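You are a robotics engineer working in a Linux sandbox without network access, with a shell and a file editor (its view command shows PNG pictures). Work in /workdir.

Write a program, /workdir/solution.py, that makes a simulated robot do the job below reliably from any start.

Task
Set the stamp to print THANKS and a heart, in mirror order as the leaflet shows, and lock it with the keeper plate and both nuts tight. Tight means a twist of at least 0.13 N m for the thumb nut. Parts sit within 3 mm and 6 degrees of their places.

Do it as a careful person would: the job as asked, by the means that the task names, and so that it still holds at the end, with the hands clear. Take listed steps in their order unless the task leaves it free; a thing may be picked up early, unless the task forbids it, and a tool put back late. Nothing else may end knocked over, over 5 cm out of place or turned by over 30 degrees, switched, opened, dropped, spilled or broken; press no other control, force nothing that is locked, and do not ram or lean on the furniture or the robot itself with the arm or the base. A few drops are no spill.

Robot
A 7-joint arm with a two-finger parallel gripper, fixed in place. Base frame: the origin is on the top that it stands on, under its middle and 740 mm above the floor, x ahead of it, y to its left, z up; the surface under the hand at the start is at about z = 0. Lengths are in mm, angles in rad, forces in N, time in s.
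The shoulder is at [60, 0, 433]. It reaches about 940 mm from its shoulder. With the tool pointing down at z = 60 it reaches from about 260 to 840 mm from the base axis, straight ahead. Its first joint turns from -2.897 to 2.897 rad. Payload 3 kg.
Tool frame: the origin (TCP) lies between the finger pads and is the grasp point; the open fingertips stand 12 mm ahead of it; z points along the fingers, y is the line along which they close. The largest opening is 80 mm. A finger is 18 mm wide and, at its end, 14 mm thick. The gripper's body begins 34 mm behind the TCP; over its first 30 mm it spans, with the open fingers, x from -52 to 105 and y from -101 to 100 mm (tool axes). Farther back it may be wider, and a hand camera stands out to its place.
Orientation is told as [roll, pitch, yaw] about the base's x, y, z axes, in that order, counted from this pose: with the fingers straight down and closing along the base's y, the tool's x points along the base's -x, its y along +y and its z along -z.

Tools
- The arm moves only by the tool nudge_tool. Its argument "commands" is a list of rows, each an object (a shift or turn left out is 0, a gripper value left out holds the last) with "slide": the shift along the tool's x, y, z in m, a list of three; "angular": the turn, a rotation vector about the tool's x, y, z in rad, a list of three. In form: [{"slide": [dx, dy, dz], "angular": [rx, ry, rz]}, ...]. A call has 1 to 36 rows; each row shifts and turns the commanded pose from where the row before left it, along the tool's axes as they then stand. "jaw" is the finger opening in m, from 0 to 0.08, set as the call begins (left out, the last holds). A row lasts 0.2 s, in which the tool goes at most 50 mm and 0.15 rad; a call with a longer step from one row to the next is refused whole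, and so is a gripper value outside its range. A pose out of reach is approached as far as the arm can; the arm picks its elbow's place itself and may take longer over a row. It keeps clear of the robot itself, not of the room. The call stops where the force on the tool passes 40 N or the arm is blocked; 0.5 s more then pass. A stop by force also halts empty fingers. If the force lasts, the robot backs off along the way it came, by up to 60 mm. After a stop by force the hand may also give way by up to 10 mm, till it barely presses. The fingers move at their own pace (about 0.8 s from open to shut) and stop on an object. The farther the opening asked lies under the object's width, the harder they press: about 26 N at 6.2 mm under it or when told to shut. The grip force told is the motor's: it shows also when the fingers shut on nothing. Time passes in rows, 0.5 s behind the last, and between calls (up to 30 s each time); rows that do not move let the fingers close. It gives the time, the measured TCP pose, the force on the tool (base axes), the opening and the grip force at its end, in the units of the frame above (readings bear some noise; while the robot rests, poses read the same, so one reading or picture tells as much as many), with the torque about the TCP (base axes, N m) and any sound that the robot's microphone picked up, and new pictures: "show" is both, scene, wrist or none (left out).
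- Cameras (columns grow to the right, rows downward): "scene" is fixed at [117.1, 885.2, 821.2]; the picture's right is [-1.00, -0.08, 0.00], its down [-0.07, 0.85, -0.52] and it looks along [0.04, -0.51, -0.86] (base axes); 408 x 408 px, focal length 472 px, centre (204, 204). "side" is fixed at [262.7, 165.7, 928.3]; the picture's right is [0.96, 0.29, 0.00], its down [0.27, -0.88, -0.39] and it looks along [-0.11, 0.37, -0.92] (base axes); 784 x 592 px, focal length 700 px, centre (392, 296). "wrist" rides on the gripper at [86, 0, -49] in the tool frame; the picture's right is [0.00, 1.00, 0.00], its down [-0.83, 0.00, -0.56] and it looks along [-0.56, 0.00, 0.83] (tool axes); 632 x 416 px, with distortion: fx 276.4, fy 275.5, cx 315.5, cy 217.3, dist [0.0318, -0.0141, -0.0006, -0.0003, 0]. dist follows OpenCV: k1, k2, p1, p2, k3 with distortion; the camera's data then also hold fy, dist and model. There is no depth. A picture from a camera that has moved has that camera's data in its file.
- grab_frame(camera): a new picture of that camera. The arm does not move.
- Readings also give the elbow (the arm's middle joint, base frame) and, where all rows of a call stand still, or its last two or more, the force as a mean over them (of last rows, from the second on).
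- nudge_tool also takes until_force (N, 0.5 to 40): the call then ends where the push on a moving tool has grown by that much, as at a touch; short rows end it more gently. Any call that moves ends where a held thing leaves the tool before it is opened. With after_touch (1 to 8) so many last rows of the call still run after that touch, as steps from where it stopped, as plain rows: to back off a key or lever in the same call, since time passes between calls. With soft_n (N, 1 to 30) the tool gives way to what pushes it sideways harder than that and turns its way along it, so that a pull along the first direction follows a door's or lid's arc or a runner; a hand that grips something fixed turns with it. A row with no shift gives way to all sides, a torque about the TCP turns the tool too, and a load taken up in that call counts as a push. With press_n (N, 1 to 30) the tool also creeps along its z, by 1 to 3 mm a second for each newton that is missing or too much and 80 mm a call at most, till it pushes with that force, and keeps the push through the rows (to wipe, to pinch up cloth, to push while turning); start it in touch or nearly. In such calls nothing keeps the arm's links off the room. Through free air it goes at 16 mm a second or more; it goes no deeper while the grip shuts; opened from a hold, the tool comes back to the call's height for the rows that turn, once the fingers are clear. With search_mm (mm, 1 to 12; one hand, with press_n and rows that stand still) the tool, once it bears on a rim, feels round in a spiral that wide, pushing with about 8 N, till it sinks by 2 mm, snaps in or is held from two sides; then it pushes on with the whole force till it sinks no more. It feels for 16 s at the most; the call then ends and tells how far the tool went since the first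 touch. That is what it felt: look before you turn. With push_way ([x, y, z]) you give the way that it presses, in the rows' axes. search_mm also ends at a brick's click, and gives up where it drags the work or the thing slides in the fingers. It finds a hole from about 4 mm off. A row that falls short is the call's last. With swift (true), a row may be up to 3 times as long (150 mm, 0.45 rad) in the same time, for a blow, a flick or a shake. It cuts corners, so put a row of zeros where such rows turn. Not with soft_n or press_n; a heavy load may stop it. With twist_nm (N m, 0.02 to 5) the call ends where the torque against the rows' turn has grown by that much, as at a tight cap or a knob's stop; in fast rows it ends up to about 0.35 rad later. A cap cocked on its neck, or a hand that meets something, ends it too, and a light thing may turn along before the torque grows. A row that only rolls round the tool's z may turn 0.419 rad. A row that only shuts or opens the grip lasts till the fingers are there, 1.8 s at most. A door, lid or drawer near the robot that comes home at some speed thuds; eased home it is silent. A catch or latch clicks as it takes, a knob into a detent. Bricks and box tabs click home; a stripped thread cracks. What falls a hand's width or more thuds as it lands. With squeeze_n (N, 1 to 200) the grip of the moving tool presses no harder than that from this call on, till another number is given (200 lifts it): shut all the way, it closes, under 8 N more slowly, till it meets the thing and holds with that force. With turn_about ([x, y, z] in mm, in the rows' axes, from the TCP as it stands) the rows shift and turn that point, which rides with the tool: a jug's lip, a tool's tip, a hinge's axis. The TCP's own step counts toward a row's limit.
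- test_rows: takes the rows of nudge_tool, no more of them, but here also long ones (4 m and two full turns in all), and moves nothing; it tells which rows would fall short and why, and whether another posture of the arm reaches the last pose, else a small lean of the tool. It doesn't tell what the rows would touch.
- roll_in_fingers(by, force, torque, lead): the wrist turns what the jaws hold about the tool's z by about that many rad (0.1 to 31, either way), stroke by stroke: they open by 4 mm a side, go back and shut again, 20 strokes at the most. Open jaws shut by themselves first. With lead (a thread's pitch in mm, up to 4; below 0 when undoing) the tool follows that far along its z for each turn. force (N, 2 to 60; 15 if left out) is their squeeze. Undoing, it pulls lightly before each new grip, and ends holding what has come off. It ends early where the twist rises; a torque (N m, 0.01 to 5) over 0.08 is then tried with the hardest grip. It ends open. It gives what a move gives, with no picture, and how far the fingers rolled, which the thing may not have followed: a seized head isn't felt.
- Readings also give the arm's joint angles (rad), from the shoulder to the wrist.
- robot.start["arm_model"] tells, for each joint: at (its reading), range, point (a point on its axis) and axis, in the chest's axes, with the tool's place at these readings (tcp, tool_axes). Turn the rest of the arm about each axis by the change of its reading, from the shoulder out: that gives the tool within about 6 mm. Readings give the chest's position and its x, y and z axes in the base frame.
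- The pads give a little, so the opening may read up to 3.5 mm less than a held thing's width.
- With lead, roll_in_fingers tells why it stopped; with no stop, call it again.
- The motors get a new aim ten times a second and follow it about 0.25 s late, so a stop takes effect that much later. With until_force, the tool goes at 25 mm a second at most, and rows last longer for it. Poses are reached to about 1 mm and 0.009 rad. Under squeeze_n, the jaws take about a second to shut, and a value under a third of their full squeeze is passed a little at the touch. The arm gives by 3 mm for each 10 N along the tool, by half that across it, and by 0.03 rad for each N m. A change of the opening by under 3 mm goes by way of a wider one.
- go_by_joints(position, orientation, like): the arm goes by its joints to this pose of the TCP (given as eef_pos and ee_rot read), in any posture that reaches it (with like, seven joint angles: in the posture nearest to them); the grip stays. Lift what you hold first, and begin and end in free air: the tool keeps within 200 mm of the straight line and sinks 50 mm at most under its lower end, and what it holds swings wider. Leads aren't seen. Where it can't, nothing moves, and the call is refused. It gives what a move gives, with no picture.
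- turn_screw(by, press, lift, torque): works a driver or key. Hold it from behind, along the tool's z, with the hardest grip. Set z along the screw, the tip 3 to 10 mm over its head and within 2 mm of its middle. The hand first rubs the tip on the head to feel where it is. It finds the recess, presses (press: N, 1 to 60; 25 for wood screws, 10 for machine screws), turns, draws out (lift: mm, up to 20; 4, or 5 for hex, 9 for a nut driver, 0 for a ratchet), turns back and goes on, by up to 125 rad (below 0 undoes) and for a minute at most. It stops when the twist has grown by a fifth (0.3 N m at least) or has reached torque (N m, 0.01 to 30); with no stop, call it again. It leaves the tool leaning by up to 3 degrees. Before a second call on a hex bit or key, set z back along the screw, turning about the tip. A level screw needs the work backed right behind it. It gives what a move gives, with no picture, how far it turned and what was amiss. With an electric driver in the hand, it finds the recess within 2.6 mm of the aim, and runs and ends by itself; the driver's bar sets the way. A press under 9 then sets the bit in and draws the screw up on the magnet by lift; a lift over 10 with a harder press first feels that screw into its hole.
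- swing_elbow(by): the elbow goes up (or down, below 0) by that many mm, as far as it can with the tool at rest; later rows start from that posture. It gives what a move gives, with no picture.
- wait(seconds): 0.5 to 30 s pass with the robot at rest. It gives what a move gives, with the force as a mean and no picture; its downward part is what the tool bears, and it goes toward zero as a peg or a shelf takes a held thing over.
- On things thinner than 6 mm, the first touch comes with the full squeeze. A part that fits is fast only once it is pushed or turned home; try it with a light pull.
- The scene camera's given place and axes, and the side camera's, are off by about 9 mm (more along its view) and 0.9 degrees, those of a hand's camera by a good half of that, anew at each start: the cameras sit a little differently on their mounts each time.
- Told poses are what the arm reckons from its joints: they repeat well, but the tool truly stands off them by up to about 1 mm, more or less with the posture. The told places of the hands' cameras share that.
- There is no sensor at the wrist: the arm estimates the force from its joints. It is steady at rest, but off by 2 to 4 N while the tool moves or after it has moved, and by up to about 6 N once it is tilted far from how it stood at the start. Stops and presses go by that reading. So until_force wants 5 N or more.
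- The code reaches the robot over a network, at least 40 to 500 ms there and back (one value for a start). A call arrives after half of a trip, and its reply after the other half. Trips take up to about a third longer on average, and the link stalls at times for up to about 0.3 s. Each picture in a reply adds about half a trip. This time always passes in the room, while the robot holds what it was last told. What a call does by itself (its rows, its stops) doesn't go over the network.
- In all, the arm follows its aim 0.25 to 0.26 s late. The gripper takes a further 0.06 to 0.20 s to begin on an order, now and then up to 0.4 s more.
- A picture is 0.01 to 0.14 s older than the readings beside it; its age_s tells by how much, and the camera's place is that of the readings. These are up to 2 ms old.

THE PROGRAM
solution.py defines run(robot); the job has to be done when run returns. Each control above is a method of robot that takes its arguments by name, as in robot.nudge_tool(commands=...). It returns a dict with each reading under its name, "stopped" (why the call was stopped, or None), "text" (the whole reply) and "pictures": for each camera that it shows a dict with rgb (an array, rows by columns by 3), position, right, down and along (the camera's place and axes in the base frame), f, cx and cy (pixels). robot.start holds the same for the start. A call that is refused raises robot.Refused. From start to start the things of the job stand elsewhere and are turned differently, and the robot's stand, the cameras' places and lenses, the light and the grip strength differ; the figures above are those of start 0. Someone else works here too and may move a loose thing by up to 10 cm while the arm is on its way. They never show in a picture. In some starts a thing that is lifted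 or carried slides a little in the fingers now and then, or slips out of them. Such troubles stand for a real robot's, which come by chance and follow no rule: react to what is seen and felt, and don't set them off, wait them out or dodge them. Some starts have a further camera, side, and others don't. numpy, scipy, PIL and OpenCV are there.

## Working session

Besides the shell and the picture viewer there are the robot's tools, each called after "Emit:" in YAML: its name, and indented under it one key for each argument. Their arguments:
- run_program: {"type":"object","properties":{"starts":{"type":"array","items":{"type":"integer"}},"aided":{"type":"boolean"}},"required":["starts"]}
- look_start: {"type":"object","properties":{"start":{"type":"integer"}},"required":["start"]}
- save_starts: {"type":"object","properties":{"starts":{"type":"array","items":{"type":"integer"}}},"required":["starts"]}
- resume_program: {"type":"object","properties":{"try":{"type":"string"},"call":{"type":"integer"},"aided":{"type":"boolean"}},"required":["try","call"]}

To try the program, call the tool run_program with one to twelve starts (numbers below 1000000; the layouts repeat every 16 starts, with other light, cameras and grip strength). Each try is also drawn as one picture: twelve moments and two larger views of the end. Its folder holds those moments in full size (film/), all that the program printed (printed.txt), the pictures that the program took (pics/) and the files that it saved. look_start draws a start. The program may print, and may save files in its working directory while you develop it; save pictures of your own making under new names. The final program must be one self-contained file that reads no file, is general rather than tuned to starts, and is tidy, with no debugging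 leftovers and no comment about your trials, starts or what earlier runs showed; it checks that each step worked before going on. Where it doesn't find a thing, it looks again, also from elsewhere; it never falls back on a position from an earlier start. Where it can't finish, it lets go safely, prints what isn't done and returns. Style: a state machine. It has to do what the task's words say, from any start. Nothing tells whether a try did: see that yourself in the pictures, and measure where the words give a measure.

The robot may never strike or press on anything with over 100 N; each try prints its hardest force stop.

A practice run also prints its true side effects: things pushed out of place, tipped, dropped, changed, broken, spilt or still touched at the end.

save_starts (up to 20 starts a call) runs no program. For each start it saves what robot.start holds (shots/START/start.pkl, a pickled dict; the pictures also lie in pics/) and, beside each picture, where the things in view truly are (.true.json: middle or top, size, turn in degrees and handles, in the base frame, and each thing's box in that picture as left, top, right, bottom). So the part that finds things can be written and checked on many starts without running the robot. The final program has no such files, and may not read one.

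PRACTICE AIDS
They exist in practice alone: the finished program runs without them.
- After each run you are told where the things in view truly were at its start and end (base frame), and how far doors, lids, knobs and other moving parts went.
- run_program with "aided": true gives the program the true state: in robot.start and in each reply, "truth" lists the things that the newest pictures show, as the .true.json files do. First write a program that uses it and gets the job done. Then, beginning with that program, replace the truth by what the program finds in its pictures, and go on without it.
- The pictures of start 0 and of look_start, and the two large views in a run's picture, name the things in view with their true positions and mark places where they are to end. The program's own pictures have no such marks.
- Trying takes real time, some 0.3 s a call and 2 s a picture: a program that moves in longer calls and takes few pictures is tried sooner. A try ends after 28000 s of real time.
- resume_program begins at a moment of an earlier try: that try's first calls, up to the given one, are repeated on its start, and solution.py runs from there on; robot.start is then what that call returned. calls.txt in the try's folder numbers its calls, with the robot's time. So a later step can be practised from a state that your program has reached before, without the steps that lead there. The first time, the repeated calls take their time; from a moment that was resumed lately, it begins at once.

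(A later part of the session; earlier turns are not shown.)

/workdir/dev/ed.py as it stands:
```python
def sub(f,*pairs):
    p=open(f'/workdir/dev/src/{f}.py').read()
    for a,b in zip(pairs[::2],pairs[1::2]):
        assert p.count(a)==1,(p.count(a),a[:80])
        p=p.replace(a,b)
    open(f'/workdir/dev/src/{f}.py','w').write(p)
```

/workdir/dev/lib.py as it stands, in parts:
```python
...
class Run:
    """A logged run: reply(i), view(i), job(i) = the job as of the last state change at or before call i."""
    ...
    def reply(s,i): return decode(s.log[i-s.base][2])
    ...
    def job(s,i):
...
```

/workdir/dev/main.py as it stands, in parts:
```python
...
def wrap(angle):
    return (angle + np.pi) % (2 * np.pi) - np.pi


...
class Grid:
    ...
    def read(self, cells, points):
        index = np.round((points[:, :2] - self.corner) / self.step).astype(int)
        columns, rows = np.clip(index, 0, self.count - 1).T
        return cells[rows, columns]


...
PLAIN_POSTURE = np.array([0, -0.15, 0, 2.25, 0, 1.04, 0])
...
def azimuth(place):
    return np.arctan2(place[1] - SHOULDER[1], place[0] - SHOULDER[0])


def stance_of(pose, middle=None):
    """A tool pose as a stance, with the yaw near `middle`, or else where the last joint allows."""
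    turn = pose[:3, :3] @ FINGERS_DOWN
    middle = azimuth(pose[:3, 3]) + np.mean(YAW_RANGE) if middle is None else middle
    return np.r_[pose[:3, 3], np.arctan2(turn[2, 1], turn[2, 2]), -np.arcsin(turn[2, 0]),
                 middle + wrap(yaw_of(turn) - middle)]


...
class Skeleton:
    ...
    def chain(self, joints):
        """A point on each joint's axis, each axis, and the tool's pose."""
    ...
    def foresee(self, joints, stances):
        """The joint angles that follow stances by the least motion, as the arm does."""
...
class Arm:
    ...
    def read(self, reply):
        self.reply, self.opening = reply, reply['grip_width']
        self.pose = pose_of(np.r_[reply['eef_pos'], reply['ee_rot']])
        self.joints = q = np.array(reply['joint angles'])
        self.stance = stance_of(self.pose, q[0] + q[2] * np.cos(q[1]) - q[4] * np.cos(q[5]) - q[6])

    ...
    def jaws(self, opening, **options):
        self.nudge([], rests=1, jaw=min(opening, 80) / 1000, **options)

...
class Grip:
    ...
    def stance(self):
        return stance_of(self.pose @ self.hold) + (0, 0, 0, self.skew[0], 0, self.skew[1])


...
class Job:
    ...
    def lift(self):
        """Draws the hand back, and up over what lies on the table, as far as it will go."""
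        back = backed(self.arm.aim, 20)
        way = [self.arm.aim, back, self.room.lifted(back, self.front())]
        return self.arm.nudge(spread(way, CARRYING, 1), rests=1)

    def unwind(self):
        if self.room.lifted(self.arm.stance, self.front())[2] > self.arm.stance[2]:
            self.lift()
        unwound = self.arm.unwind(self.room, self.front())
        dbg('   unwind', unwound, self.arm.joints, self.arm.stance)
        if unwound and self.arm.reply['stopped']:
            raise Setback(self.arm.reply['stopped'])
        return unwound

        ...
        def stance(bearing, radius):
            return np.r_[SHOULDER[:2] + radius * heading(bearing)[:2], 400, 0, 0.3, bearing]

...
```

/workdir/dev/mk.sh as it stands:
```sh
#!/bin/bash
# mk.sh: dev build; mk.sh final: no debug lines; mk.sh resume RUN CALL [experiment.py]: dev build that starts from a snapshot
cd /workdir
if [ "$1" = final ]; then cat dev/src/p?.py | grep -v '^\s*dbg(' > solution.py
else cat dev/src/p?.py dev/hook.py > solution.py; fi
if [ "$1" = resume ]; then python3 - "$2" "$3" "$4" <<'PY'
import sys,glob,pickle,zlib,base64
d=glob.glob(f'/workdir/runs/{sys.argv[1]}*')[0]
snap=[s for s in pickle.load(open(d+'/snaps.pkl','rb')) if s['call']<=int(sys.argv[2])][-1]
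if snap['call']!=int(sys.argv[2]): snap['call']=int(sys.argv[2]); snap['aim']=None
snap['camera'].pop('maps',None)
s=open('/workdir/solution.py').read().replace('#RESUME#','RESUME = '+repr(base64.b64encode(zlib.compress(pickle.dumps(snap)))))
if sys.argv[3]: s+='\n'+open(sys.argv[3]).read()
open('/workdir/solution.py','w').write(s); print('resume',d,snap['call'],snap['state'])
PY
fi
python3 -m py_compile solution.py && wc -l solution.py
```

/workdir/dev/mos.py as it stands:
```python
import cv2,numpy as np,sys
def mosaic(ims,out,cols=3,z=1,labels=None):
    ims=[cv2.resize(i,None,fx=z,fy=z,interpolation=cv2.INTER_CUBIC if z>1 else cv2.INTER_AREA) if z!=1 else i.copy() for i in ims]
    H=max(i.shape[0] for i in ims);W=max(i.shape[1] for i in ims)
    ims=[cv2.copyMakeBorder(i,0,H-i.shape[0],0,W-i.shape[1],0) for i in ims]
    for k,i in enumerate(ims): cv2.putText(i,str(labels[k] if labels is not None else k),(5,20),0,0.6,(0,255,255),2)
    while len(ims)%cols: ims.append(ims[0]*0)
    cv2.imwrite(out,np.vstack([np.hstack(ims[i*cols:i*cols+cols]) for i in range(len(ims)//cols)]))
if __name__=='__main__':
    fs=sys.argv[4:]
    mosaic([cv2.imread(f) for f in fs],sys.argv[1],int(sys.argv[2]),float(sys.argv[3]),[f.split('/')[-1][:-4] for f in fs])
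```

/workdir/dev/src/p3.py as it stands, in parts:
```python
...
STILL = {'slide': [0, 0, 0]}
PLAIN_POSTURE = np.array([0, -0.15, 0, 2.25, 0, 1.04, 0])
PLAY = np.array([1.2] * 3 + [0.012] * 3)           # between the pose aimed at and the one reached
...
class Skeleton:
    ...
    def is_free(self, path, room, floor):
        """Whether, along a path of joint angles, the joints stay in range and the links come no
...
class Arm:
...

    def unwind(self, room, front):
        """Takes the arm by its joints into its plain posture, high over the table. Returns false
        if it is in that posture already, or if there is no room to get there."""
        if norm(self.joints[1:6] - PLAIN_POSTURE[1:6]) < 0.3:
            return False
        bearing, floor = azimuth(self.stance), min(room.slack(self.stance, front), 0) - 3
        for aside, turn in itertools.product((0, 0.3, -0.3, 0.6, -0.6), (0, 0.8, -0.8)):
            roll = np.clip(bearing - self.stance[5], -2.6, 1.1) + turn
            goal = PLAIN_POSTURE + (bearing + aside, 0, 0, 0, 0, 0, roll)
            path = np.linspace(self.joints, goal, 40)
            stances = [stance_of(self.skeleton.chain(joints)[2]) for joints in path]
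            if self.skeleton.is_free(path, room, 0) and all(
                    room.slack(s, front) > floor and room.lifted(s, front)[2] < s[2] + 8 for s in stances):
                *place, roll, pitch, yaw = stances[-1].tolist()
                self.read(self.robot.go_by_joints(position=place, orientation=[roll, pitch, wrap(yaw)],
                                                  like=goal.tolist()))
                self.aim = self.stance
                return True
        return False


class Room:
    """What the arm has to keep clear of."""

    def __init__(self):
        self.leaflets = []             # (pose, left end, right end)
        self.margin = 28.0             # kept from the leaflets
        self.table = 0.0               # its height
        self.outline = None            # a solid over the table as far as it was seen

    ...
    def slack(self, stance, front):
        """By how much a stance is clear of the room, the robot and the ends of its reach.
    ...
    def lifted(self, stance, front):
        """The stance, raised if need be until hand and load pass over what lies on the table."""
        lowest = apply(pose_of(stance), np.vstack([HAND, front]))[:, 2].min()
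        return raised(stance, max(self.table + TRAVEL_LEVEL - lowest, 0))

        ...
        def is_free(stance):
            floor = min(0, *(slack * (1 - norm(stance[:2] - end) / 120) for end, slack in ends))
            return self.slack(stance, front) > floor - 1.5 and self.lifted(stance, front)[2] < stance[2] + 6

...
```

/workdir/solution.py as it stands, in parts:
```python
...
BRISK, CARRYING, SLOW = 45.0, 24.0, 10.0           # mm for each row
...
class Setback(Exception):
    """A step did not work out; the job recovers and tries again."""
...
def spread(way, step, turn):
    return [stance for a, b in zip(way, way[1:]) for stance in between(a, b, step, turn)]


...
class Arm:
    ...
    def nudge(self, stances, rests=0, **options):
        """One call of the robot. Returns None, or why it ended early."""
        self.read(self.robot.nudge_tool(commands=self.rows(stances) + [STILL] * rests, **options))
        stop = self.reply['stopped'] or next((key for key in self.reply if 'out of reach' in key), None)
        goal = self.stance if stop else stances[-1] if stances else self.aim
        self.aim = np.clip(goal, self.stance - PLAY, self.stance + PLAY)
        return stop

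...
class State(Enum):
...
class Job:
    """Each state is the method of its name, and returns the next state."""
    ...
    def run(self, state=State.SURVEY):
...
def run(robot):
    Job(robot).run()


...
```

```bash
cd /workdir; cat > dev/x9.py <<'E'
def experiment(job):
    job.effort=0
    job.run(State.SET_BLOCK)
E
cat > dev/stress.py <<'E'


# ---- development only: deliberate drops, to practise the recovery ----
_follow = Job.follow
_rng = None
_dropped = set()
def _stress_follow(self, way, look=False, **options):
    global _rng
    if _rng is None: _rng = np.random.default_rng(int(abs(self.robot.start['pictures']['scene']['position'].sum()) * 1000) + STRESS_SEED)
    key = (self.wanted, self.stud)
    stances = spread([self.arm.aim, *way], CARRYING, 0.14) if self.held is not None else []
    if len(stances) > 4 and key not in _dropped:
        _dropped.add(key)
        if _rng.random() < STRESS.get(self.wanted, STRESS['block']):
            n = _rng.integers(1, min(len(stances) - 1, 33))
            self.arm.nudge(stances[:n])
            self.arm.nudge(stances[n:n + 3], jaw=(self.arm.opening + 14) / 1000)
            raise Setback('INJECTED drop')
    return _follow(self, way, look, **options)
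Job.follow = _stress_follow
E
sed -i 's|^if \[ "\$1" = resume \]|if [ "$1" = stress ]; then echo "STRESS = $2; STRESS_SEED = ${3:-0}" >> solution.py; cat dev/stress.py >> solution.py; fi\n&|' dev/mk.sh
dev/mk.sh resume 019_start0 234 dev/x9.py
```

```text
resume /workdir/runs/019_start0 234 RECOVER
2174 solution.py
```

Emit:
resume_program:
  try: "019_start0"
  call: 234

```text
start 0: the program ran to its end; ended at 1389 s after 512 calls; force stops 0; side effects: none; picture: runs/021_start0/film.png
truly, at the start (base frame, mm): stamp frame middle [55.0, 495.0, 14.0], turned 43.0 degrees; letter t block middle [-93.0, 341.0, 13.0], turned 156.0 degrees; letter h block middle [274.0, 478.0, 13.0], turned 168.0 degrees; letter a block middle [-121.0, 439.0, 13.0], turned 164.0 degrees; letter n block middle [357.0, 388.0, 13.0], turned -107.0 degrees; letter k block middle [-59.0, 397.0, 13.0], turned -144.0 degrees; letter s block middle [190.0, 709.0, 13.0], turned 139.0 degrees; heart block middle [-78.0, 479.0, 13.0], turned -110.0 degrees; keeper plate middle [77.0, 392.0, 15.0], turned 44.0 degrees; thumb nut middle [-31.0, 513.0, 6.0], turned -39.0 degrees; thumb nut middle [329.0, 608.0, 6.0], turned -148.0 degrees; leaflet middle [-104.0, 669.0, 133.0], turned 42.0 degrees; plate rest middle [77.0, 392.0, 6.0], turned 44.0 degrees; tall diamond tile middle [-240.0, 296.0, 11.0], turned 50.0 degrees; low diamond tile middle [-183.0, 240.0, 7.0], turned 38.0 degrees; tall diamond tile middle [-127.0, 183.0, 11.0], turned 47.0 degrees
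truly, at the end (base frame, mm): stamp frame middle [56.0, 494.0, 14.0], turned 43.0 degrees; letter t block middle [96.0, 531.0, 21.0], turned 43.0 degrees; letter h block middle [83.0, 519.0, 21.0], turned 43.0 degrees; letter a block middle [70.0, 507.0, 21.0], turned 43.0 degrees; letter n block middle [56.0, 494.0, 21.0], turned 43.0 degrees; letter k block middle [43.0, 482.0, 21.0], turned 43.0 degrees; letter s block middle [30.0, 470.0, 21.0], turned 43.0 degrees; heart block middle [16.0, 458.0, 21.0], turned 43.0 degrees; keeper plate middle [56.0, 494.0, 16.0], turned 43.0 degrees; thumb nut middle [129.0, 562.0, 24.0], turned -50.0 degrees; thumb nut middle [-17.0, 426.0, 24.0], turned -155.0 degrees; plate rest middle [77.0, 392.0, 6.0], turned 44.0 degrees; leaflet middle [-104.0, 669.0, 133.0], turned 42.0 degrees; low diamond tile middle [-183.0, 240.0, 7.0], turned 38.0 degrees; tall diamond tile middle [-240.0, 296.0, 11.0], turned 50.0 degrees; tall diamond tile middle [-127.0, 183.0, 11.0], turned 47.0 degrees
SET_BLOCK (heart): it found no way there; nothing moved
SET_BLOCK (heart): it found no way there; nothing moved
SET_BLOCK (heart): it found no way there; nothing moved
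SET_BLOCK (heart): it found no way there; nothing moved
SET_BLOCK (heart): it found no way there; nothing moved
SET_BLOCK (heart): it found no way there; nothing moved
SET_BLOCK (heart): it found no way there; nothing moved
SET_BLOCK (heart): the held thing left the tool; the commanded pose is now the measured one
SET_PLATE (plate): it found no way there; nothing moved
SET_PLATE (plate): it found no way there; nothing moved
SET_PLATE (plate): it found no way there; nothing moved
SET_PLATE (plate): it found no way there; nothing moved
SET_PLATE (plate): it found no way there; nothing moved
Twist on the first nut: about 0.23 N m
Twist on the second nut: about 0.19 N m
The stamp is set and locked.
```

```bash
cd /workdir/dev; grep -n "unwind\|SETBACK\|STATE SET\|grip \[" ../runs/021_start0/dbg.txt | cut -c1-150 | head -60; python3 - <<'E'
from lib import *
R=Run('021_start0'); last=None
for k,(n,kw,r) in enumerate(R.log):
    if n=='go_by_joints': print(k+R.base,np.round(kw['position']),np.round(kw['orientation'],2),np.round(kw['like'],2),'from',last['eef_pos'],last['joint angles'], r if isinstance(r,str) else r['joint angles'])
    if not isinstance(r,str) and 'joint angles' in r: last=r
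E
```

```text
1:[234] STATE SET_BLOCK heart 457.8
2:[236] SETBACK it found no way there; nothing moved
9:[244]    grip [-132.14  371.43   21.2     0.      0.      2.67] True 21.7 39.7 0.59 1 22.13
15:[249] STATE SET_BLOCK heart 482.3
16:[251] SETBACK it found no way there; nothing moved
23:[259]    grip [-132.77  372.04   21.2     0.      0.      2.67] True 21.7 39.7 0.59 1 22.17
29:[264] STATE SET_BLOCK heart 506.9
30:[266] SETBACK it found no way there; nothing moved
37:[274]    grip [-132.48  371.83   21.2     0.      0.      2.71] True 21.7 39.7 0.59 1 21.73
43:[279] STATE SET_BLOCK heart 531.6
44:[281] SETBACK it found no way there; nothing moved
51:[289]    grip [-131.92  371.3    21.2     0.      0.      2.72] True 21.7 39.7 0.59 1 21.94
57:[295] STATE SET_BLOCK heart 557.4
58:[297] SETBACK it found no way there; nothing moved
65:[305]    grip [-133.17  371.22   21.2     0.      0.      2.72] True 21.7 39.7 0.59 1 21.7
71:[311] STATE SET_BLOCK heart 583.6
72:[313] SETBACK it found no way there; nothing moved
79:[321]    grip [-132.65  371.6    21.2     0.      0.      2.75] True 21.7 39.7 0.59 1 22.21
85:[327] STATE SET_BLOCK heart 609.5
86:[329] SETBACK it found no way there; nothing moved
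93:[337]    grip [-131.85  371.53   21.2     0.      0.      2.74] True 21.7 39.7 0.59 1 22.17
99:[343] STATE SET_BLOCK heart 635.6
100:[345]    unwind True [ 1.66  0.85  0.56  2.07  2.18 -0.5  -2.93] [-132.1   370.9    67.1     0.     -0.      2.74]
101:[345] SETBACK the held thing left the tool; the commanded pose is now the measured one
109:[350]    grip [-132.02  371.06   21.2     0.      0.      2.75] True 21.7 39.7 0.59 1 22.36
115:[355] STATE SET_BLOCK heart 655.2
129:[363]    grip [ 77.9  391.94  25.     0.     0.     0.77] True 43.4 60.4 2.08 1 29.81
133:[371] STATE SET_PLATE plate 686.5
134:[373] SETBACK it found no way there; nothing moved
145:[383]    grip [182.22 338.59  13.     0.     0.     0.46] True 43.4 60.4 2.08 1 13.0
149:[389] STATE SET_PLATE plate 718.7
150:[391] SETBACK it found no way there; nothing moved
161:[401]    grip [183.44 338.57  13.     0.     0.     0.46] True 43.4 60.4 2.08 1 13.0
165:[407] STATE SET_PLATE plate 751.9
166:[409] SETBACK it found no way there; nothing moved
177:[419]    grip [182.67 339.16  13.     0.     0.     0.46] True 43.4 60.4 2.08 1 13.0
181:[424] STATE SET_PLATE plate 781.9
182:[426] SETBACK it found no way there; nothing moved
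193:[436]    grip [182.46 339.44  13.     0.     0.     0.46] True 43.4 60.4 2.08 1 13.0
197:[441] STATE SET_PLATE plate 812.1
198:[443] SETBACK it found no way there; nothing moved
205:[451]    unwind True [ 1.06 -0.15  0.04  2.25  0.01  1.04  0.15] [281.4  443.7  427.7    0.    -0.     0.95]
210:[454]    grip [227.28 335.24  13.     0.     0.     0.94] True 43.4 60.4 2.08 1 13.0
214:[461] STATE SET_PLATE plate 851.0
222:[469]    grip [-30.   513.23  15.2    0.     0.     2.09] True 20.4 37.4 1.04 1 9.71
228:[474] STATE SET_NUT nut 877.7
278:[616]    grip [331.02 607.95  15.2    0.     0.     1.05] True 20.4 37.4 1.04 1 20.34
284:[621] STATE SET_NUT nut 1146.1
236 [-26. 488. 428.] [-0.   -0.    2.38] [ 1.75 -0.15  0.    2.25  0.    1.04 -0.63] from [-131.4, 371.8, 66.1] [1.751, 0.824, 0.438, 2.035, 2.358, -0.45, -3.028] it found no way there; nothing moved
251 [-27. 488. 428.] [-0.   -0.    2.39] [ 1.75 -0.15  0.    2.25  0.    1.04 -0.64] from [-132.2, 371.8, 67.1] [1.744, 0.831, 0.454, 2.032, 2.339, -0.469, -3.023] it found no way there; nothing moved
266 [-27. 488. 428.] [-0.   -0.    2.41] [ 1.75 -0.15  0.    2.25  0.    1.04 -0.66] from [-132.3, 372.0, 67.0] [1.719, 0.836, 0.48, 2.039, 2.302, -0.473, -3.014] it found no way there; nothing moved
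281 [-28. 488. 428.] [-0.   -0.    2.43] [ 1.75 -0.15  0.    2.25  0.    1.04 -0.68] from [-132.7, 370.9, 67.3] [1.751, 0.826, 0.449, 2.037, 2.339, -0.464, -3.053] it found no way there; nothing moved
297 [-28. 488. 428.] [-0.   -0.    2.42] [ 1.75 -0.15  0.    2.25  0.    1.04 -0.67] from [-132.3, 371.4, 67.5] [1.717, 0.834, 0.49, 2.047, 2.274, -0.478, -2.99] it found no way there; nothing moved
313 [-28. 488. 428.] [-0.   -0.    2.42] [ 1.75 -0.15  0.    2.25  0.    1.04 -0.68] from [-132.5, 371.4, 67.4] [1.709, 0.833, 0.497, 2.058, 2.257, -0.469, -2.979] it found no way there; nothing moved
329 [-27. 488. 428.] [-0.   -0.    2.44] [ 1.75 -0.15  0.    2.25  0.    1.04 -0.69] from [-132.4, 372.0, 66.7] [1.677, 0.85, 0.534, 2.056, 2.213, -0.494, -2.964] it found no way there; nothing moved
345 [-28. 488. 428.] [-0.   -0.    2.44] [ 1.75 -0.15  0.    2.25  0.    1.04 -0.69] from [-132.0, 370.8, 67.3] [1.66, 0.853, 0.557, 2.068, 2.178, -0.503, -2.93] [1.66, 0.853, 0.557, 2.068, 2.176, -0.501, -2.929]
373 [ 82. 495. 428.] [ 0.   -0.    0.77] [ 1.53 -0.15  0.    2.25  0.    1.04  0.76] from [77.3, 392.1, 59.1] [1.33, 0.78, 0.33, 2.108, 2.438, -0.365, -1.667] it found no way there; nothing moved
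391 [230. 466. 428.] [ 0.   -0.    0.46] [ 1.22 -0.15  0.    2.25  0.    1.04  0.76] from [183.6, 338.0, 58.6] [1.056, 0.717, 0.309, 2.251, 2.344, -0.274, -1.531] it found no way there; nothing moved
409 [229. 466. 428.] [ 0.   -0.    0.46] [ 1.22 -0.15  0.    2.25  0.    1.04  0.76] from [182.9, 339.0, 59.1] [0.96, 0.731, 0.445, 2.316, 2.025, -0.326, -1.204] it found no way there; nothing moved
426 [230. 466. 428.] [ 0.   -0.    0.46] [ 1.22 -0.15  0.    2.25  0.    1.04  0.76] from [183.7, 339.1, 59.1] [0.916, 0.742, 0.49, 2.335, 1.937, -0.347, -1.129] it found no way there; nothing moved
443 [229. 466. 428.] [ 0.   -0.    0.46] [ 1.22 -0.15  0.    2.25  0.    1.04  0.76] from [182.8, 338.8, 57.9] [0.88, 0.75, 0.532, 2.363, 1.829, -0.367, -1.026] it found no way there; nothing moved
451 [282. 443. 428.] [ 0.   -0.    0.95] [ 1.11 -0.15  0.    2.25  0.    1.04  0.16] from [227.6, 335.3, 67.5] [0.688, 0.78, 0.604, 2.297, 1.911, -0.442, -1.752] [1.063, -0.15, 0.042, 2.251, 0.012, 1.038, 0.15]
```

```bash
cd /workdir/dev; cat > t31.py <<'E'
from lib import *
R=Run('021_start0'); last=None; sk=R.job(240).arm.skeleton
for k,(n,kw,r) in enumerate(R.log):
    if n=='go_by_joints' and k+R.base in (236,345,373,391,443,451):
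        q0=np.array(last['joint angles']); q1=np.array(kw['like'])
        path=np.linspace(q0,q1,40); T=np.array([sk.chain(q)[2] for q in path]); P=T[:,:3,3]
        d=(P[-1]-P[0])/norm(P[-1]-P[0]); dev=norm(np.cross(P-P[0],d),axis=1).max()
        st=[stance_of(t,0) for t in T]
        f=sk.foresee(q0,st)
        print(k+R.base,isinstance(r,str),'dev',dev.round(),'tilt',np.arccos(-T[:,2,2]).max().round(2),'zmin',(P[:,2].min()-P[0,2]).round(),'end',f[-1],'q6min',f[:,5].min().round(2))
    if not isinstance(r,str) and 'joint angles' in r: last=r
E
python3 t31.py
```

```text
236 True dev 175.0 tilt 0.65 zmin 0.0 end [ 0.93  0.71  1.27  1.6   2.45 -1.35 -3.23] q6min -1.35
345 False dev 172.0 tilt 0.61 zmin 0.0 end [ 0.9   0.77  1.35  1.62  2.37 -1.39 -3.23] q6min -1.39
373 True dev 158.0 tilt 0.64 zmin 0.0 end [ 0.71  0.71  1.27  1.6   2.45 -1.35 -1.84] q6min -1.35
391 True dev 146.0 tilt 0.6 zmin 0.0 end [ 0.37  0.77  1.35  1.61  2.38 -1.38 -1.78] q6min -1.38
443 True dev 136.0 tilt 0.48 zmin 0.0 end [ 0.35  0.85  1.44  1.63  2.29 -1.43 -1.73] q6min -1.43
451 False dev 143.0 tilt 0.51 zmin 0.0 end [ 0.24  0.84  1.43  1.63  2.3  -1.43 -2.33] q6min -1.43
```

```bash
cd /workdir; cat > dev/x8.py <<'E'
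def experiment(job):
    arm=job.arm
    def tell(t): print(t, arm.stance.round(2), arm.joints.round(2), arm.reply['clock'], arm.reply['stopped'])
    job.lift(); tell('up')
    goal=PLAIN_POSTURE+(azimuth(arm.stance),0,0,0,0,0,-0.63)
    for q in np.linspace(arm.joints,goal,7)[1:]:
        *place,roll,pitch,yaw=stance_of(arm.skeleton.chain(q)[2]).tolist()
        try:
            arm.read(job.robot.go_by_joints(position=place,orientation=[roll,pitch,wrap(yaw)],like=q.tolist())); tell(q.round(2))
        except job.robot.Refused as e: print(q.round(2),e)
    arm.aim=arm.stance
    arm.jaws(0); print(arm.opening)
E
dev/mk.sh resume 019_start0 234 dev/x8.py
```

```text
resume /workdir/runs/019_start0 234 RECOVER
2183 solution.py
```

Emit:
resume_program:
  try: "019_start0"
  call: 234

```text
start 0: the program ran to its end; ended at 470 s after 8 calls; force stops 0; side effects: ts heart is still touched; picture: runs/022_start0/film.png
truly, at the start (base frame, mm): stamp frame middle [55.0, 495.0, 14.0], turned 43.0 degrees; letter t block middle [-93.0, 341.0, 13.0], turned 156.0 degrees; letter h block middle [274.0, 478.0, 13.0], turned 168.0 degrees; letter a block middle [-121.0, 439.0, 13.0], turned 164.0 degrees; letter n block middle [357.0, 388.0, 13.0], turned -107.0 degrees; letter k block middle [-59.0, 397.0, 13.0], turned -144.0 degrees; letter s block middle [190.0, 709.0, 13.0], turned 139.0 degrees; heart block middle [-78.0, 479.0, 13.0], turned -110.0 degrees; keeper plate middle [77.0, 392.0, 15.0], turned 44.0 degrees; thumb nut middle [-31.0, 513.0, 6.0], turned -39.0 degrees; thumb nut middle [329.0, 608.0, 6.0], turned -148.0 degrees; leaflet middle [-104.0, 669.0, 133.0], turned 42.0 degrees; plate rest middle [77.0, 392.0, 6.0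], turned 44.0 degrees; tall diamond tile middle [-240.0, 296.0, 11.0], turned 50.0 degrees; low diamond tile middle [-183.0, 240.0, 7.0], turned 38.0 degrees; tall diamond tile middle [-127.0, 183.0, 11.0], turned 47.0 degrees
truly, at the end (base frame, mm): stamp frame middle [55.0, 495.0, 14.0], turned 43.0 degrees; letter t block middle [95.0, 532.0, 21.0], turned 43.0 degrees; letter h block middle [82.0, 520.0, 21.0], turned 42.0 degrees; letter a block middle [69.0, 508.0, 21.0], turned 42.0 degrees; letter n block middle [55.0, 495.0, 21.0], turned 42.0 degrees; letter k block middle [41.0, 483.0, 21.0], turned 42.0 degrees; letter s block middle [28.0, 471.0, 21.0], turned 42.0 degrees; heart block middle [-242.0, 474.0, 383.0], turned 162.0 degrees; keeper plate middle [77.0, 392.0, 15.0], turned 44.0 degrees; thumb nut middle [-31.0, 513.0, 6.0], turned -39.0 degrees; thumb nut middle [329.0, 608.0, 6.0], turned -148.0 degrees; leaflet middle [-104.0, 669.0, 133.0], turned 42.0 degrees; tall diamond tile middle [-240.0, 296.0, 11.0], turned 50.0 degrees
up [-132.1   371.8    66.6     0.     -0.      2.68] [ 1.75  0.82  0.44  2.04  2.35 -0.45 -3.02] 459.6 None
[ 1.8   0.66  0.37  2.07  1.96 -0.2  -2.62] [-159.5   481.4   121.1    -0.19   -0.31    2.7 ] [ 1.81  0.66  0.37  2.09  1.88 -0.2  -2.54] 461.4 None
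[ 1.85  0.5   0.3   2.11  1.57  0.04 -2.23] [-208.2   542.2   204.4    -0.21   -0.55    2.8 ] [ 1.81  0.5   0.34  2.11  1.54  0.03 -2.21] 463.1 None
[ 1.9   0.34  0.22  2.14  1.18  0.29 -1.83] [-251.6   547.5   285.     -0.11   -0.64    2.87] [ 1.84  0.34  0.28  2.14  1.14  0.28 -1.8 ] 465.0 None
[ 1.95  0.17  0.15  2.18  0.78  0.54 -1.43] [-264.9   515.3   346.7     0.02   -0.55    2.88] [ 1.9   0.18  0.2   2.18  0.77  0.53 -1.42] 466.7 None
[ 2.    0.01  0.07  2.21  0.39  0.79 -1.03] [-236.8   474.1   389.8     0.09   -0.31    2.82] [ 1.91  0.01  0.16  2.22  0.39  0.79 -1.03] 468.4 None
[ 2.05 -0.15  0.    2.25  0.    1.04 -0.63] it found no way there; nothing moved
21.3
```

```bash
cd /workdir/dev; python3 - <<'E'
from ed import sub
import re
p=open('src/p3.py').read()
a=p.index('    def unwind(self, room, front):'); b=p.index('class Room:')
p=p[:a]+'''    def unwind(self, room, front):
        """Takes the arm by its joints, in short hops, toward its plain posture high over the
        table. Returns false if it is about there already, or if there is no room for that."""
        if norm(self.joints[3:6] - PLAIN_POSTURE[3:6]) < 0.6:
            return False
        bearing, floor = azimuth(self.stance), min(room.slack(self.stance, front), 0) - 3
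        for aside, turn in itertools.product((0, 0.3, -0.3, 0.6, -0.6), (0, 0.8, -0.8)):
            last_joint = np.clip(bearing - self.stance[5], -2.6, 1.1) + turn
            path = np.linspace(self.joints, PLAIN_POSTURE + (bearing + aside, 0, 0, 0, 0, 0, last_joint), 41)
            stances = [stance_of(self.skeleton.chain(joints)[2]) for joints in path]
            if self.skeleton.is_free(path, room, 0) and all(
                    room.slack(s, front) > floor and room.lifted(s, front)[2] < s[2] + 8 for s in stances):
                return sum(map(self.hop, stances[8::8], path[8::8])) > 0
        return False

    def hop(self, stance, joints):
        """Goes by the joints to a stance, if the robot finds a way there."""
        try:
            self.read(self.robot.go_by_joints(position=stance[:3].tolist(), orientation=wrap(stance[3:]).tolist(),
                                              like=joints.tolist()))
        except self.robot.Refused:
            return False
        self.aim = self.stance
        if self.reply['stopped']:
            raise Setback(self.reply['stopped'])
        return True


'''+p[b:]
p=p.replace('np.array([0, -0.15, 0, 2.25, 0, 1.04, 0])','np.array([0, 0.1, 0, 2.2, 0, 0.84, 0])')
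open('src/p3.py','w').write(p)
sub('p4','''        if unwound and self.arm.reply['stopped']:
            raise Setback(self.arm.reply['stopped'])
''','')
E
python3 - <<'E'
import sys; sys.path.insert(0,'/workdir/dev')
from lib import *
R=Run('019_start0'); j=R.job(234)
print(stance_of(j.arm.skeleton.chain(PLAIN_POSTURE)[2]))
E
cd ..; dev/mk.sh stress "{'block':0.5,'plate':0.7,'nut':0.6}" 0
```

```text
[603.15   0.08 338.06  -0.    -0.     0.  ]
2196 solution.py
```

Emit:
run_program:
  starts: [8,9,10,11]

```text
start 8: the program ran to its end; ended at 294 s after 185 calls; force stops 0; side effects: none; picture: runs/023_start8/film.png
truly, at the start (base frame, mm): stamp frame middle [612.0, 248.0, 14.0], turned -6.0 degrees; letter t block middle [430.0, 338.0, 13.0], turned 90.0 degrees; letter h block middle [698.0, 30.0, 13.0], turned 109.0 degrees; letter a block middle [299.0, 401.0, 13.0], turned -107.0 degrees; letter n block middle [732.0, 95.0, 13.0], turned 44.0 degrees; letter k block middle [641.0, 336.0, 13.0], turned -108.0 degrees; letter s block middle [809.0, 295.0, 13.0], turned 6.0 degrees; heart block middle [516.0, 356.0, 13.0], turned 107.0 degrees; keeper plate middle [571.0, 136.0, 15.0], turned 4.0 degrees; thumb nut middle [372.0, 197.0, 6.0], turned -18.0 degrees; thumb nut middle [855.0, 254.0, 6.0], turned -32.0 degrees; plate rest middle [571.0, 136.0, 6.0], turned 4.0 degrees; tall diamond tile middle [240.0, 169.0, 11.0], turned 2.0 degrees
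truly, at the end (base frame, mm): stamp frame middle [612.0, 248.0, 14.0], turned -6.0 degrees; letter t block middle [667.0, 242.0, 21.0], turned -6.0 degrees; letter h block middle [649.0, 244.0, 21.0], turned 174.0 degrees; letter a block middle [631.0, 246.0, 21.0], turned -7.0 degrees; letter n block middle [642.0, 12.0, 13.0], turned -132.0 degrees; letter k block middle [641.0, 336.0, 13.0], turned -108.0 degrees; letter s block middle [809.0, 295.0, 13.0], turned 6.0 degrees; heart block middle [516.0, 356.0, 13.0], turned 107.0 degrees; keeper plate middle [571.0, 136.0, 15.0], turned 4.0 degrees; thumb nut middle [372.0, 197.0, 6.0], turned -18.0 degrees; thumb nut middle [855.0, 254.0, 6.0], turned -32.0 degrees; leaflet middle [626.0, 493.0, 133.0], turned 2.0 degrees; plate rest middle [571.0, 136.0, 6.0], turned 4.0 degrees
PUT_ASIDE (A): INJECTED drop
SET_BLOCK (N): INJECTED drop
Not done: the N block, the K block, the S block, the heart block, the plate, the first nut, the second nut

start 9: the program ran to its end; ended at 406 s after 255 calls; force stops 0; side effects: none; picture: runs/023_start9/film.png
truly, at the start (base frame, mm): stamp frame middle [305.0, -310.0, 14.0], turned -88.0 degrees; letter t block middle [352.0, -109.0, 13.0], turned -157.0 degrees; letter h block middle [400.0, -267.0, 13.0], turned 148.0 degrees; letter a block middle [394.0, -165.0, 13.0], turned -130.0 degrees; letter n block middle [224.0, -472.0, 13.0], turned -142.0 degrees; letter k block middle [445.0, 14.0, 13.0], turned 101.0 degrees; letter s block middle [74.0, -325.0, 13.0], turned -26.0 degrees; heart block middle [378.0, -446.0, 13.0], turned -53.0 degrees; keeper plate middle [198.0, -280.0, 15.0], turned -80.0 degrees; thumb nut middle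 [96.0, -239.0, 6.0], turned -87.0 degrees; thumb nut middle [379.0, -573.0, 6.0], turned -161.0 degrees; plate rest middle [198.0, -280.0, 6.0], turned -80.0 degrees
truly, at the end (base frame, mm): stamp frame middle [305.0, -310.0, 14.0], turned -88.0 degrees; letter t block middle [307.0, -365.0, 21.0], turned -88.0 degrees; letter h block middle [307.0, -347.0, 21.0], turned -88.0 degrees; letter a block middle [306.0, -329.0, 21.0], turned -88.0 degrees; letter k block middle [305.0, -293.0, 21.0], turned -88.0 degrees; letter s block middle [304.0, -275.0, 21.0], turned 92.0 degrees; heart block middle [303.0, -256.0, 21.0], turned -88.0 degrees; keeper plate middle [234.0, -298.0, 10.0], turned -86.0 degrees; thumb nut middle [96.0, -239.0, 6.0], turned -87.0 degrees; thumb nut middle [379.0, -573.0, 6.0], turned -161.0 degrees; leaflet middle [533.0, -332.0, 133.0], turned -90.0 degrees
PUT_ASIDE (A): INJECTED drop
SET_BLOCK (N): INJECTED drop
PUT_ASIDE (heart): INJECTED drop
SET_PLATE (plate): INJECTED drop
APPROACH (plate): no grip has room
APPROACH (plate): no grip has room
APPROACH (plate): no grip has room
APPROACH (plate): no grip has room
APPROACH (plate): no grip has room
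APPROACH (plate): no grip has room
APPROACH (plate): no grip has room
APPROACH (plate): no grip has room
APPROACH (plate): no grip has room
APPROACH (plate): no grip has room
APPROACH (plate): no grip has room
APPROACH (plate): no grip has room
Not done: the plate, the first nut, the second nut

start 10: the program ran to its end; ended at 1308 s after 813 calls; force stops 0; side effects: none; picture: runs/023_start10/film.png
truly, at the start (base frame, mm): stamp frame middle [507.0, 265.0, 14.0], turned -5.0 degrees; letter t block middle [294.0, 367.0, 13.0], turned 177.0 degrees; letter h block middle [734.0, 171.0, 13.0], turned 153.0 degrees; letter a block middle [317.0, 212.0, 13.0], turned 15.0 degrees; letter n block middle [709.0, 103.0, 13.0], turned 29.0 degrees; letter k block middle [478.0, 378.0, 13.0], turned 110.0 degrees; letter s block middle [618.0, 378.0, 13.0], turned -137.0 degrees; heart block middle [426.0, 353.0, 13.0], turned 125.0 degrees; keeper plate middle [465.0, 108.0, 15.0], turned -22.0 degrees; thumb nut middle [309.0, 87.0, 6.0], turned -8.0 degrees; thumb nut middle [621.0, 161.0, 6.0], turned 171.0 degrees; leaflet middle [469.0, 526.0, 133.0], turned -1.0 degrees; tall diamond tile middle [140.0, 329.0, 11.0], turned 5.0 degrees; low diamond tile middle [140.0, 249.0, 7.0], turned -7.0 degrees; plate rest middle [465.0, 108.0, 6.0], turned -22.0 degrees
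truly, at the end (base frame, mm): stamp frame middle [497.0, 265.0, 14.0], turned -10.0 degrees; letter t block middle [551.0, 256.0, 21.0], turned -10.0 degrees; letter h block middle [534.0, 259.0, 21.0], turned -10.0 degrees; letter a block middle [516.0, 262.0, 21.0], turned -10.0 degrees; letter n block middle [498.0, 265.0, 21.0], turned -10.0 degrees; letter k block middle [480.0, 268.0, 21.0], turned -10.0 degrees; letter s block middle [462.0, 271.0, 21.0], turned 170.0 degrees; heart block middle [443.0, 274.0, 21.0], turned -10.0 degrees; keeper plate middle [497.0, 265.0, 16.0], turned -10.0 degrees; thumb nut middle [399.0, 281.0, 24.0], turned -75.0 degrees; thumb nut middle [596.0, 248.0, 24.0], turned 155.0 degrees; plate rest middle [465.0, 108.0, 6.0], turned -22.0 degrees; leaflet middle [469.0, 526.0, 133.0], turned -1.0 degrees; low diamond tile middle [140.0, 249.0, 7.0], turned -7.0 degrees; tall diamond tile middle [140.0, 329.0, 11.0], turned 5.0 degrees; tall diamond tile middle [140.0, 169.0, 11.0], turned 2.0 degrees
PUT_ASIDE (T): INJECTED drop
SET_BLOCK (T): the part does not go down into its place
SET_BLOCK (A): INJECTED drop
PUT_ASIDE (K): INJECTED drop
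PUT_ASIDE (S): INJECTED drop
SET_PLATE (plate): INJECTED drop
PUT_ASIDE (nut): INJECTED drop
SET_NUT (nut): stopped in row 8: the held thing left the tool; the commanded pose is now the measured one
PUT_ASIDE (nut): stopped in row 3: the held thing left the tool; the commanded pose is now the measured one
PUT_ASIDE (nut): stopped in row 3: the held thing left the tool; the commanded pose is now the measured one
PUT_ASIDE (nut): stopped in row 9: the held thing left the tool; the commanded pose is now the measured one
RUN_DOWN (nut): the nut is not on the stud
Not done: the second nut

start 11: the program ran to its end; ended at 671 s after 436 calls; force stops 0; side effects: none; picture: runs/023_start11/film.png
truly, at the start (base frame, mm): stamp frame middle [549.0, 304.0, 14.0], turned -5.0 degrees; letter t block middle [451.0, 405.0, 13.0], turned -64.0 degrees; letter h block middle [763.0, 226.0, 13.0], turned -68.0 degrees; letter a block middle [505.0, 380.0, 13.0], turned -71.0 degrees; letter n block middle [821.0, 291.0, 13.0], turned 45.0 degrees; letter k block middle [388.0, 310.0, 13.0], turned -37.0 degrees; letter s block middle [685.0, 28.0, 13.0], turned 51.0 degrees; heart block middle [276.0, 357.0, 13.0], turned 95.0 degrees; keeper plate middle [550.0, 187.0, 15.0], turned -4.0 degrees; thumb nut middle [349.0, 190.0, 6.0], turned -1.0 degrees; thumb nut middle [721.0, 345.0, 6.0], turned -130.0 degrees; tall diamond tile middle [190.0, 379.0, 11.0], turned 5.0 degrees; low diamond tile middle [190.0, 299.0, 7.0], turned -7.0 degrees; leaflet middle [571.0, 563.0, 133.0], turned -1.0 degrees; low diamond tile middle [90.0, 379.0, 7.0], turned 3.0 degrees; tall diamond tile middle [190.0, 219.0, 11.0], turned 2.0 degrees
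truly, at the end (base frame, mm): stamp frame middle [548.0, 304.0, 14.0], turned -5.0 degrees; letter t block middle [603.0, 300.0, 21.0], turned -5.0 degrees; letter h block middle [585.0, 301.0, 21.0], turned 175.0 degrees; letter a block middle [567.0, 303.0, 21.0], turned -5.0 degrees; letter n block middle [549.0, 305.0, 21.0], turned -5.0 degrees; letter k block middle [531.0, 306.0, 21.0], turned -5.0 degrees; letter s block middle [513.0, 308.0, 21.0], turned -5.0 degrees; heart block middle [494.0, 309.0, 21.0], turned -5.0 degrees; keeper plate middle [548.0, 305.0, 16.0], turned -5.0 degrees; thumb nut middle [449.0, 313.0, 24.0], turned -38.0 degrees; thumb nut middle [648.0, 296.0, 24.0], turned -123.0 degrees; plate rest middle [550.0, 187.0, 6.0], turned -4.0 degrees; leaflet middle [571.0, 563.0, 133.0], turned -1.0 degrees; low diamond tile middle [190.0, 299.0, 7.0], turned -7.0 degrees; tall diamond tile middle [190.0, 379.0, 11.0], turned 5.0 degrees; tall diamond tile middle [190.0, 219.0, 11.0], turned 2.0 degrees
SET_BLOCK (heart): INJECTED drop
Twist on the first nut: about 0.27 N m
Twist on the second nut: about 0.19 N m
The stamp is set and locked.
```

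```bash
cd /workdir; grep -A200 'INJECTED' runs/023_start8/dbg.txt | grep -A100 'STATE SET_BLOCK N' | grep -v "STATE APPROACH\|STATE SEARCH" | cut -c1-170 | head -50
```

```text
[85] STATE SET_BLOCK N 159.0
[88] SETBACK INJECTED drop
[88] STATE RECOVER N 162.1
[89]    DROPPED [651.56 197.35  46.11   1.  ]
[90] STATE EXAMINE N 164.6
[92]    lumps [[37, 313], [239, 170], [732, 155]]
[92] STATE EXAMINE N 166.0
[94]    lumps [[37, 313], [239, 170], [731, 156]]
[96]    measure nut [855.21 254.41   0.11] 0.75 0.0 1.0
[96]    lumps [[37, 313], [239, 170], [730, 151]]
[98]    lumps [[37, 313], [239, 170], [728, 160]]
[98]    pose [727.77 153.99  12.49] 179.35 12.37 0.84 0.96
[99]    grip [727.11 152.1   23.69  -0.01  -0.42   1.3 ] False 17.7 32.7 37.51 1 27.36
[100]    measure N [727.54 154.79  25.25] 164.44 179.38 0.93
[100]    lumps [[37, 313], [239, 170]]
[100] STATE GRIP N 181.7
[104]    shut [ 0.09  0.15 -0.03 -0.01  0.    0.  ] 17.8 22.1
[104] STATE PUT_ASIDE N 188.4
[105]    aside [636.43  16.24  21.11   0.     0.75   2.41] 112.85
[109]    measure T [641.9   15.81   0.11] -43.19 0.0 0.43
[109]    lumps [[37, 313], [239, 170], [642, 13]]
[109] STATE EXAMINE N 197.7
[111]    measure T [640.25  15.08   0.11] -42.74 0.0 0.72
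[111]    lumps [[37, 313], [239, 170]]
[111] STATE EXAMINE N 200.1
[113]    lumps [[37, 313], [239, 170]]
[113] STATE EXAMINE N 202.2
[115]    lumps [[37, 313], [239, 170]]
[115] STATE EXAMINE N 205.0
[117]    measure nut [371.48 197.25   0.11] 0.44 0.0 0.69
[117]    measure nut [371.48 197.24   0.11] 0.38 0.0 0.69
[117]    lumps [[37, 313], [239, 171]]
[117] STATE EXAMINE N 209.0
[119]    lumps [[37, 313], [239, 171], [1041, -98]]
[119] STATE EXAMINE N 213.4
[124]    unwind True [-0.06  0.1   0.1   2.2  -0.01  0.84 -2.27] [602.6   22.7  337.7    0.    -0.     2.32]
[124]    unwind False [-0.06  0.1   0.1   2.2  -0.01  0.84 -2.27] [602.6   22.7  337.7    0.    -0.     2.32]
[124] STATE EXAMINE N 221.5
[126]    lumps [[37, 313], [239, 171], [1041, -98]]
[126] STATE EXAMINE N 223.5
[128]    lumps [[37, 313], [239, 171], [1041, -98]]
[128] STATE EXAMINE N 226.2
[130]    lumps [[37, 313], [239, 171], [1041, -98], [1042, 198]]
[130] STATE EXAMINE N 230.2
[135]    unwind True [ 0.26  0.1   0.06  2.21 -0.01  0.83 -2.6 ] [574.4  173.7  337.8   -0.     0.01   2.93]
[135]    unwind False [ 0.26  0.1   0.06  2.21 -0.01  0.83 -2.6 ] [574.4  173.7  337.8   -0.     0.01   2.93]
[135] STATE EXAMINE N 238.3
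[137]    lumps [[37, 313], [239, 171], [1041, -98], [1042, 198], [-136, 248]]
[137] STATE EXAMINE N 240.9
[140]    measure heart [ 21.39 318.57   0.11] 118.26 0.0 0.26
```

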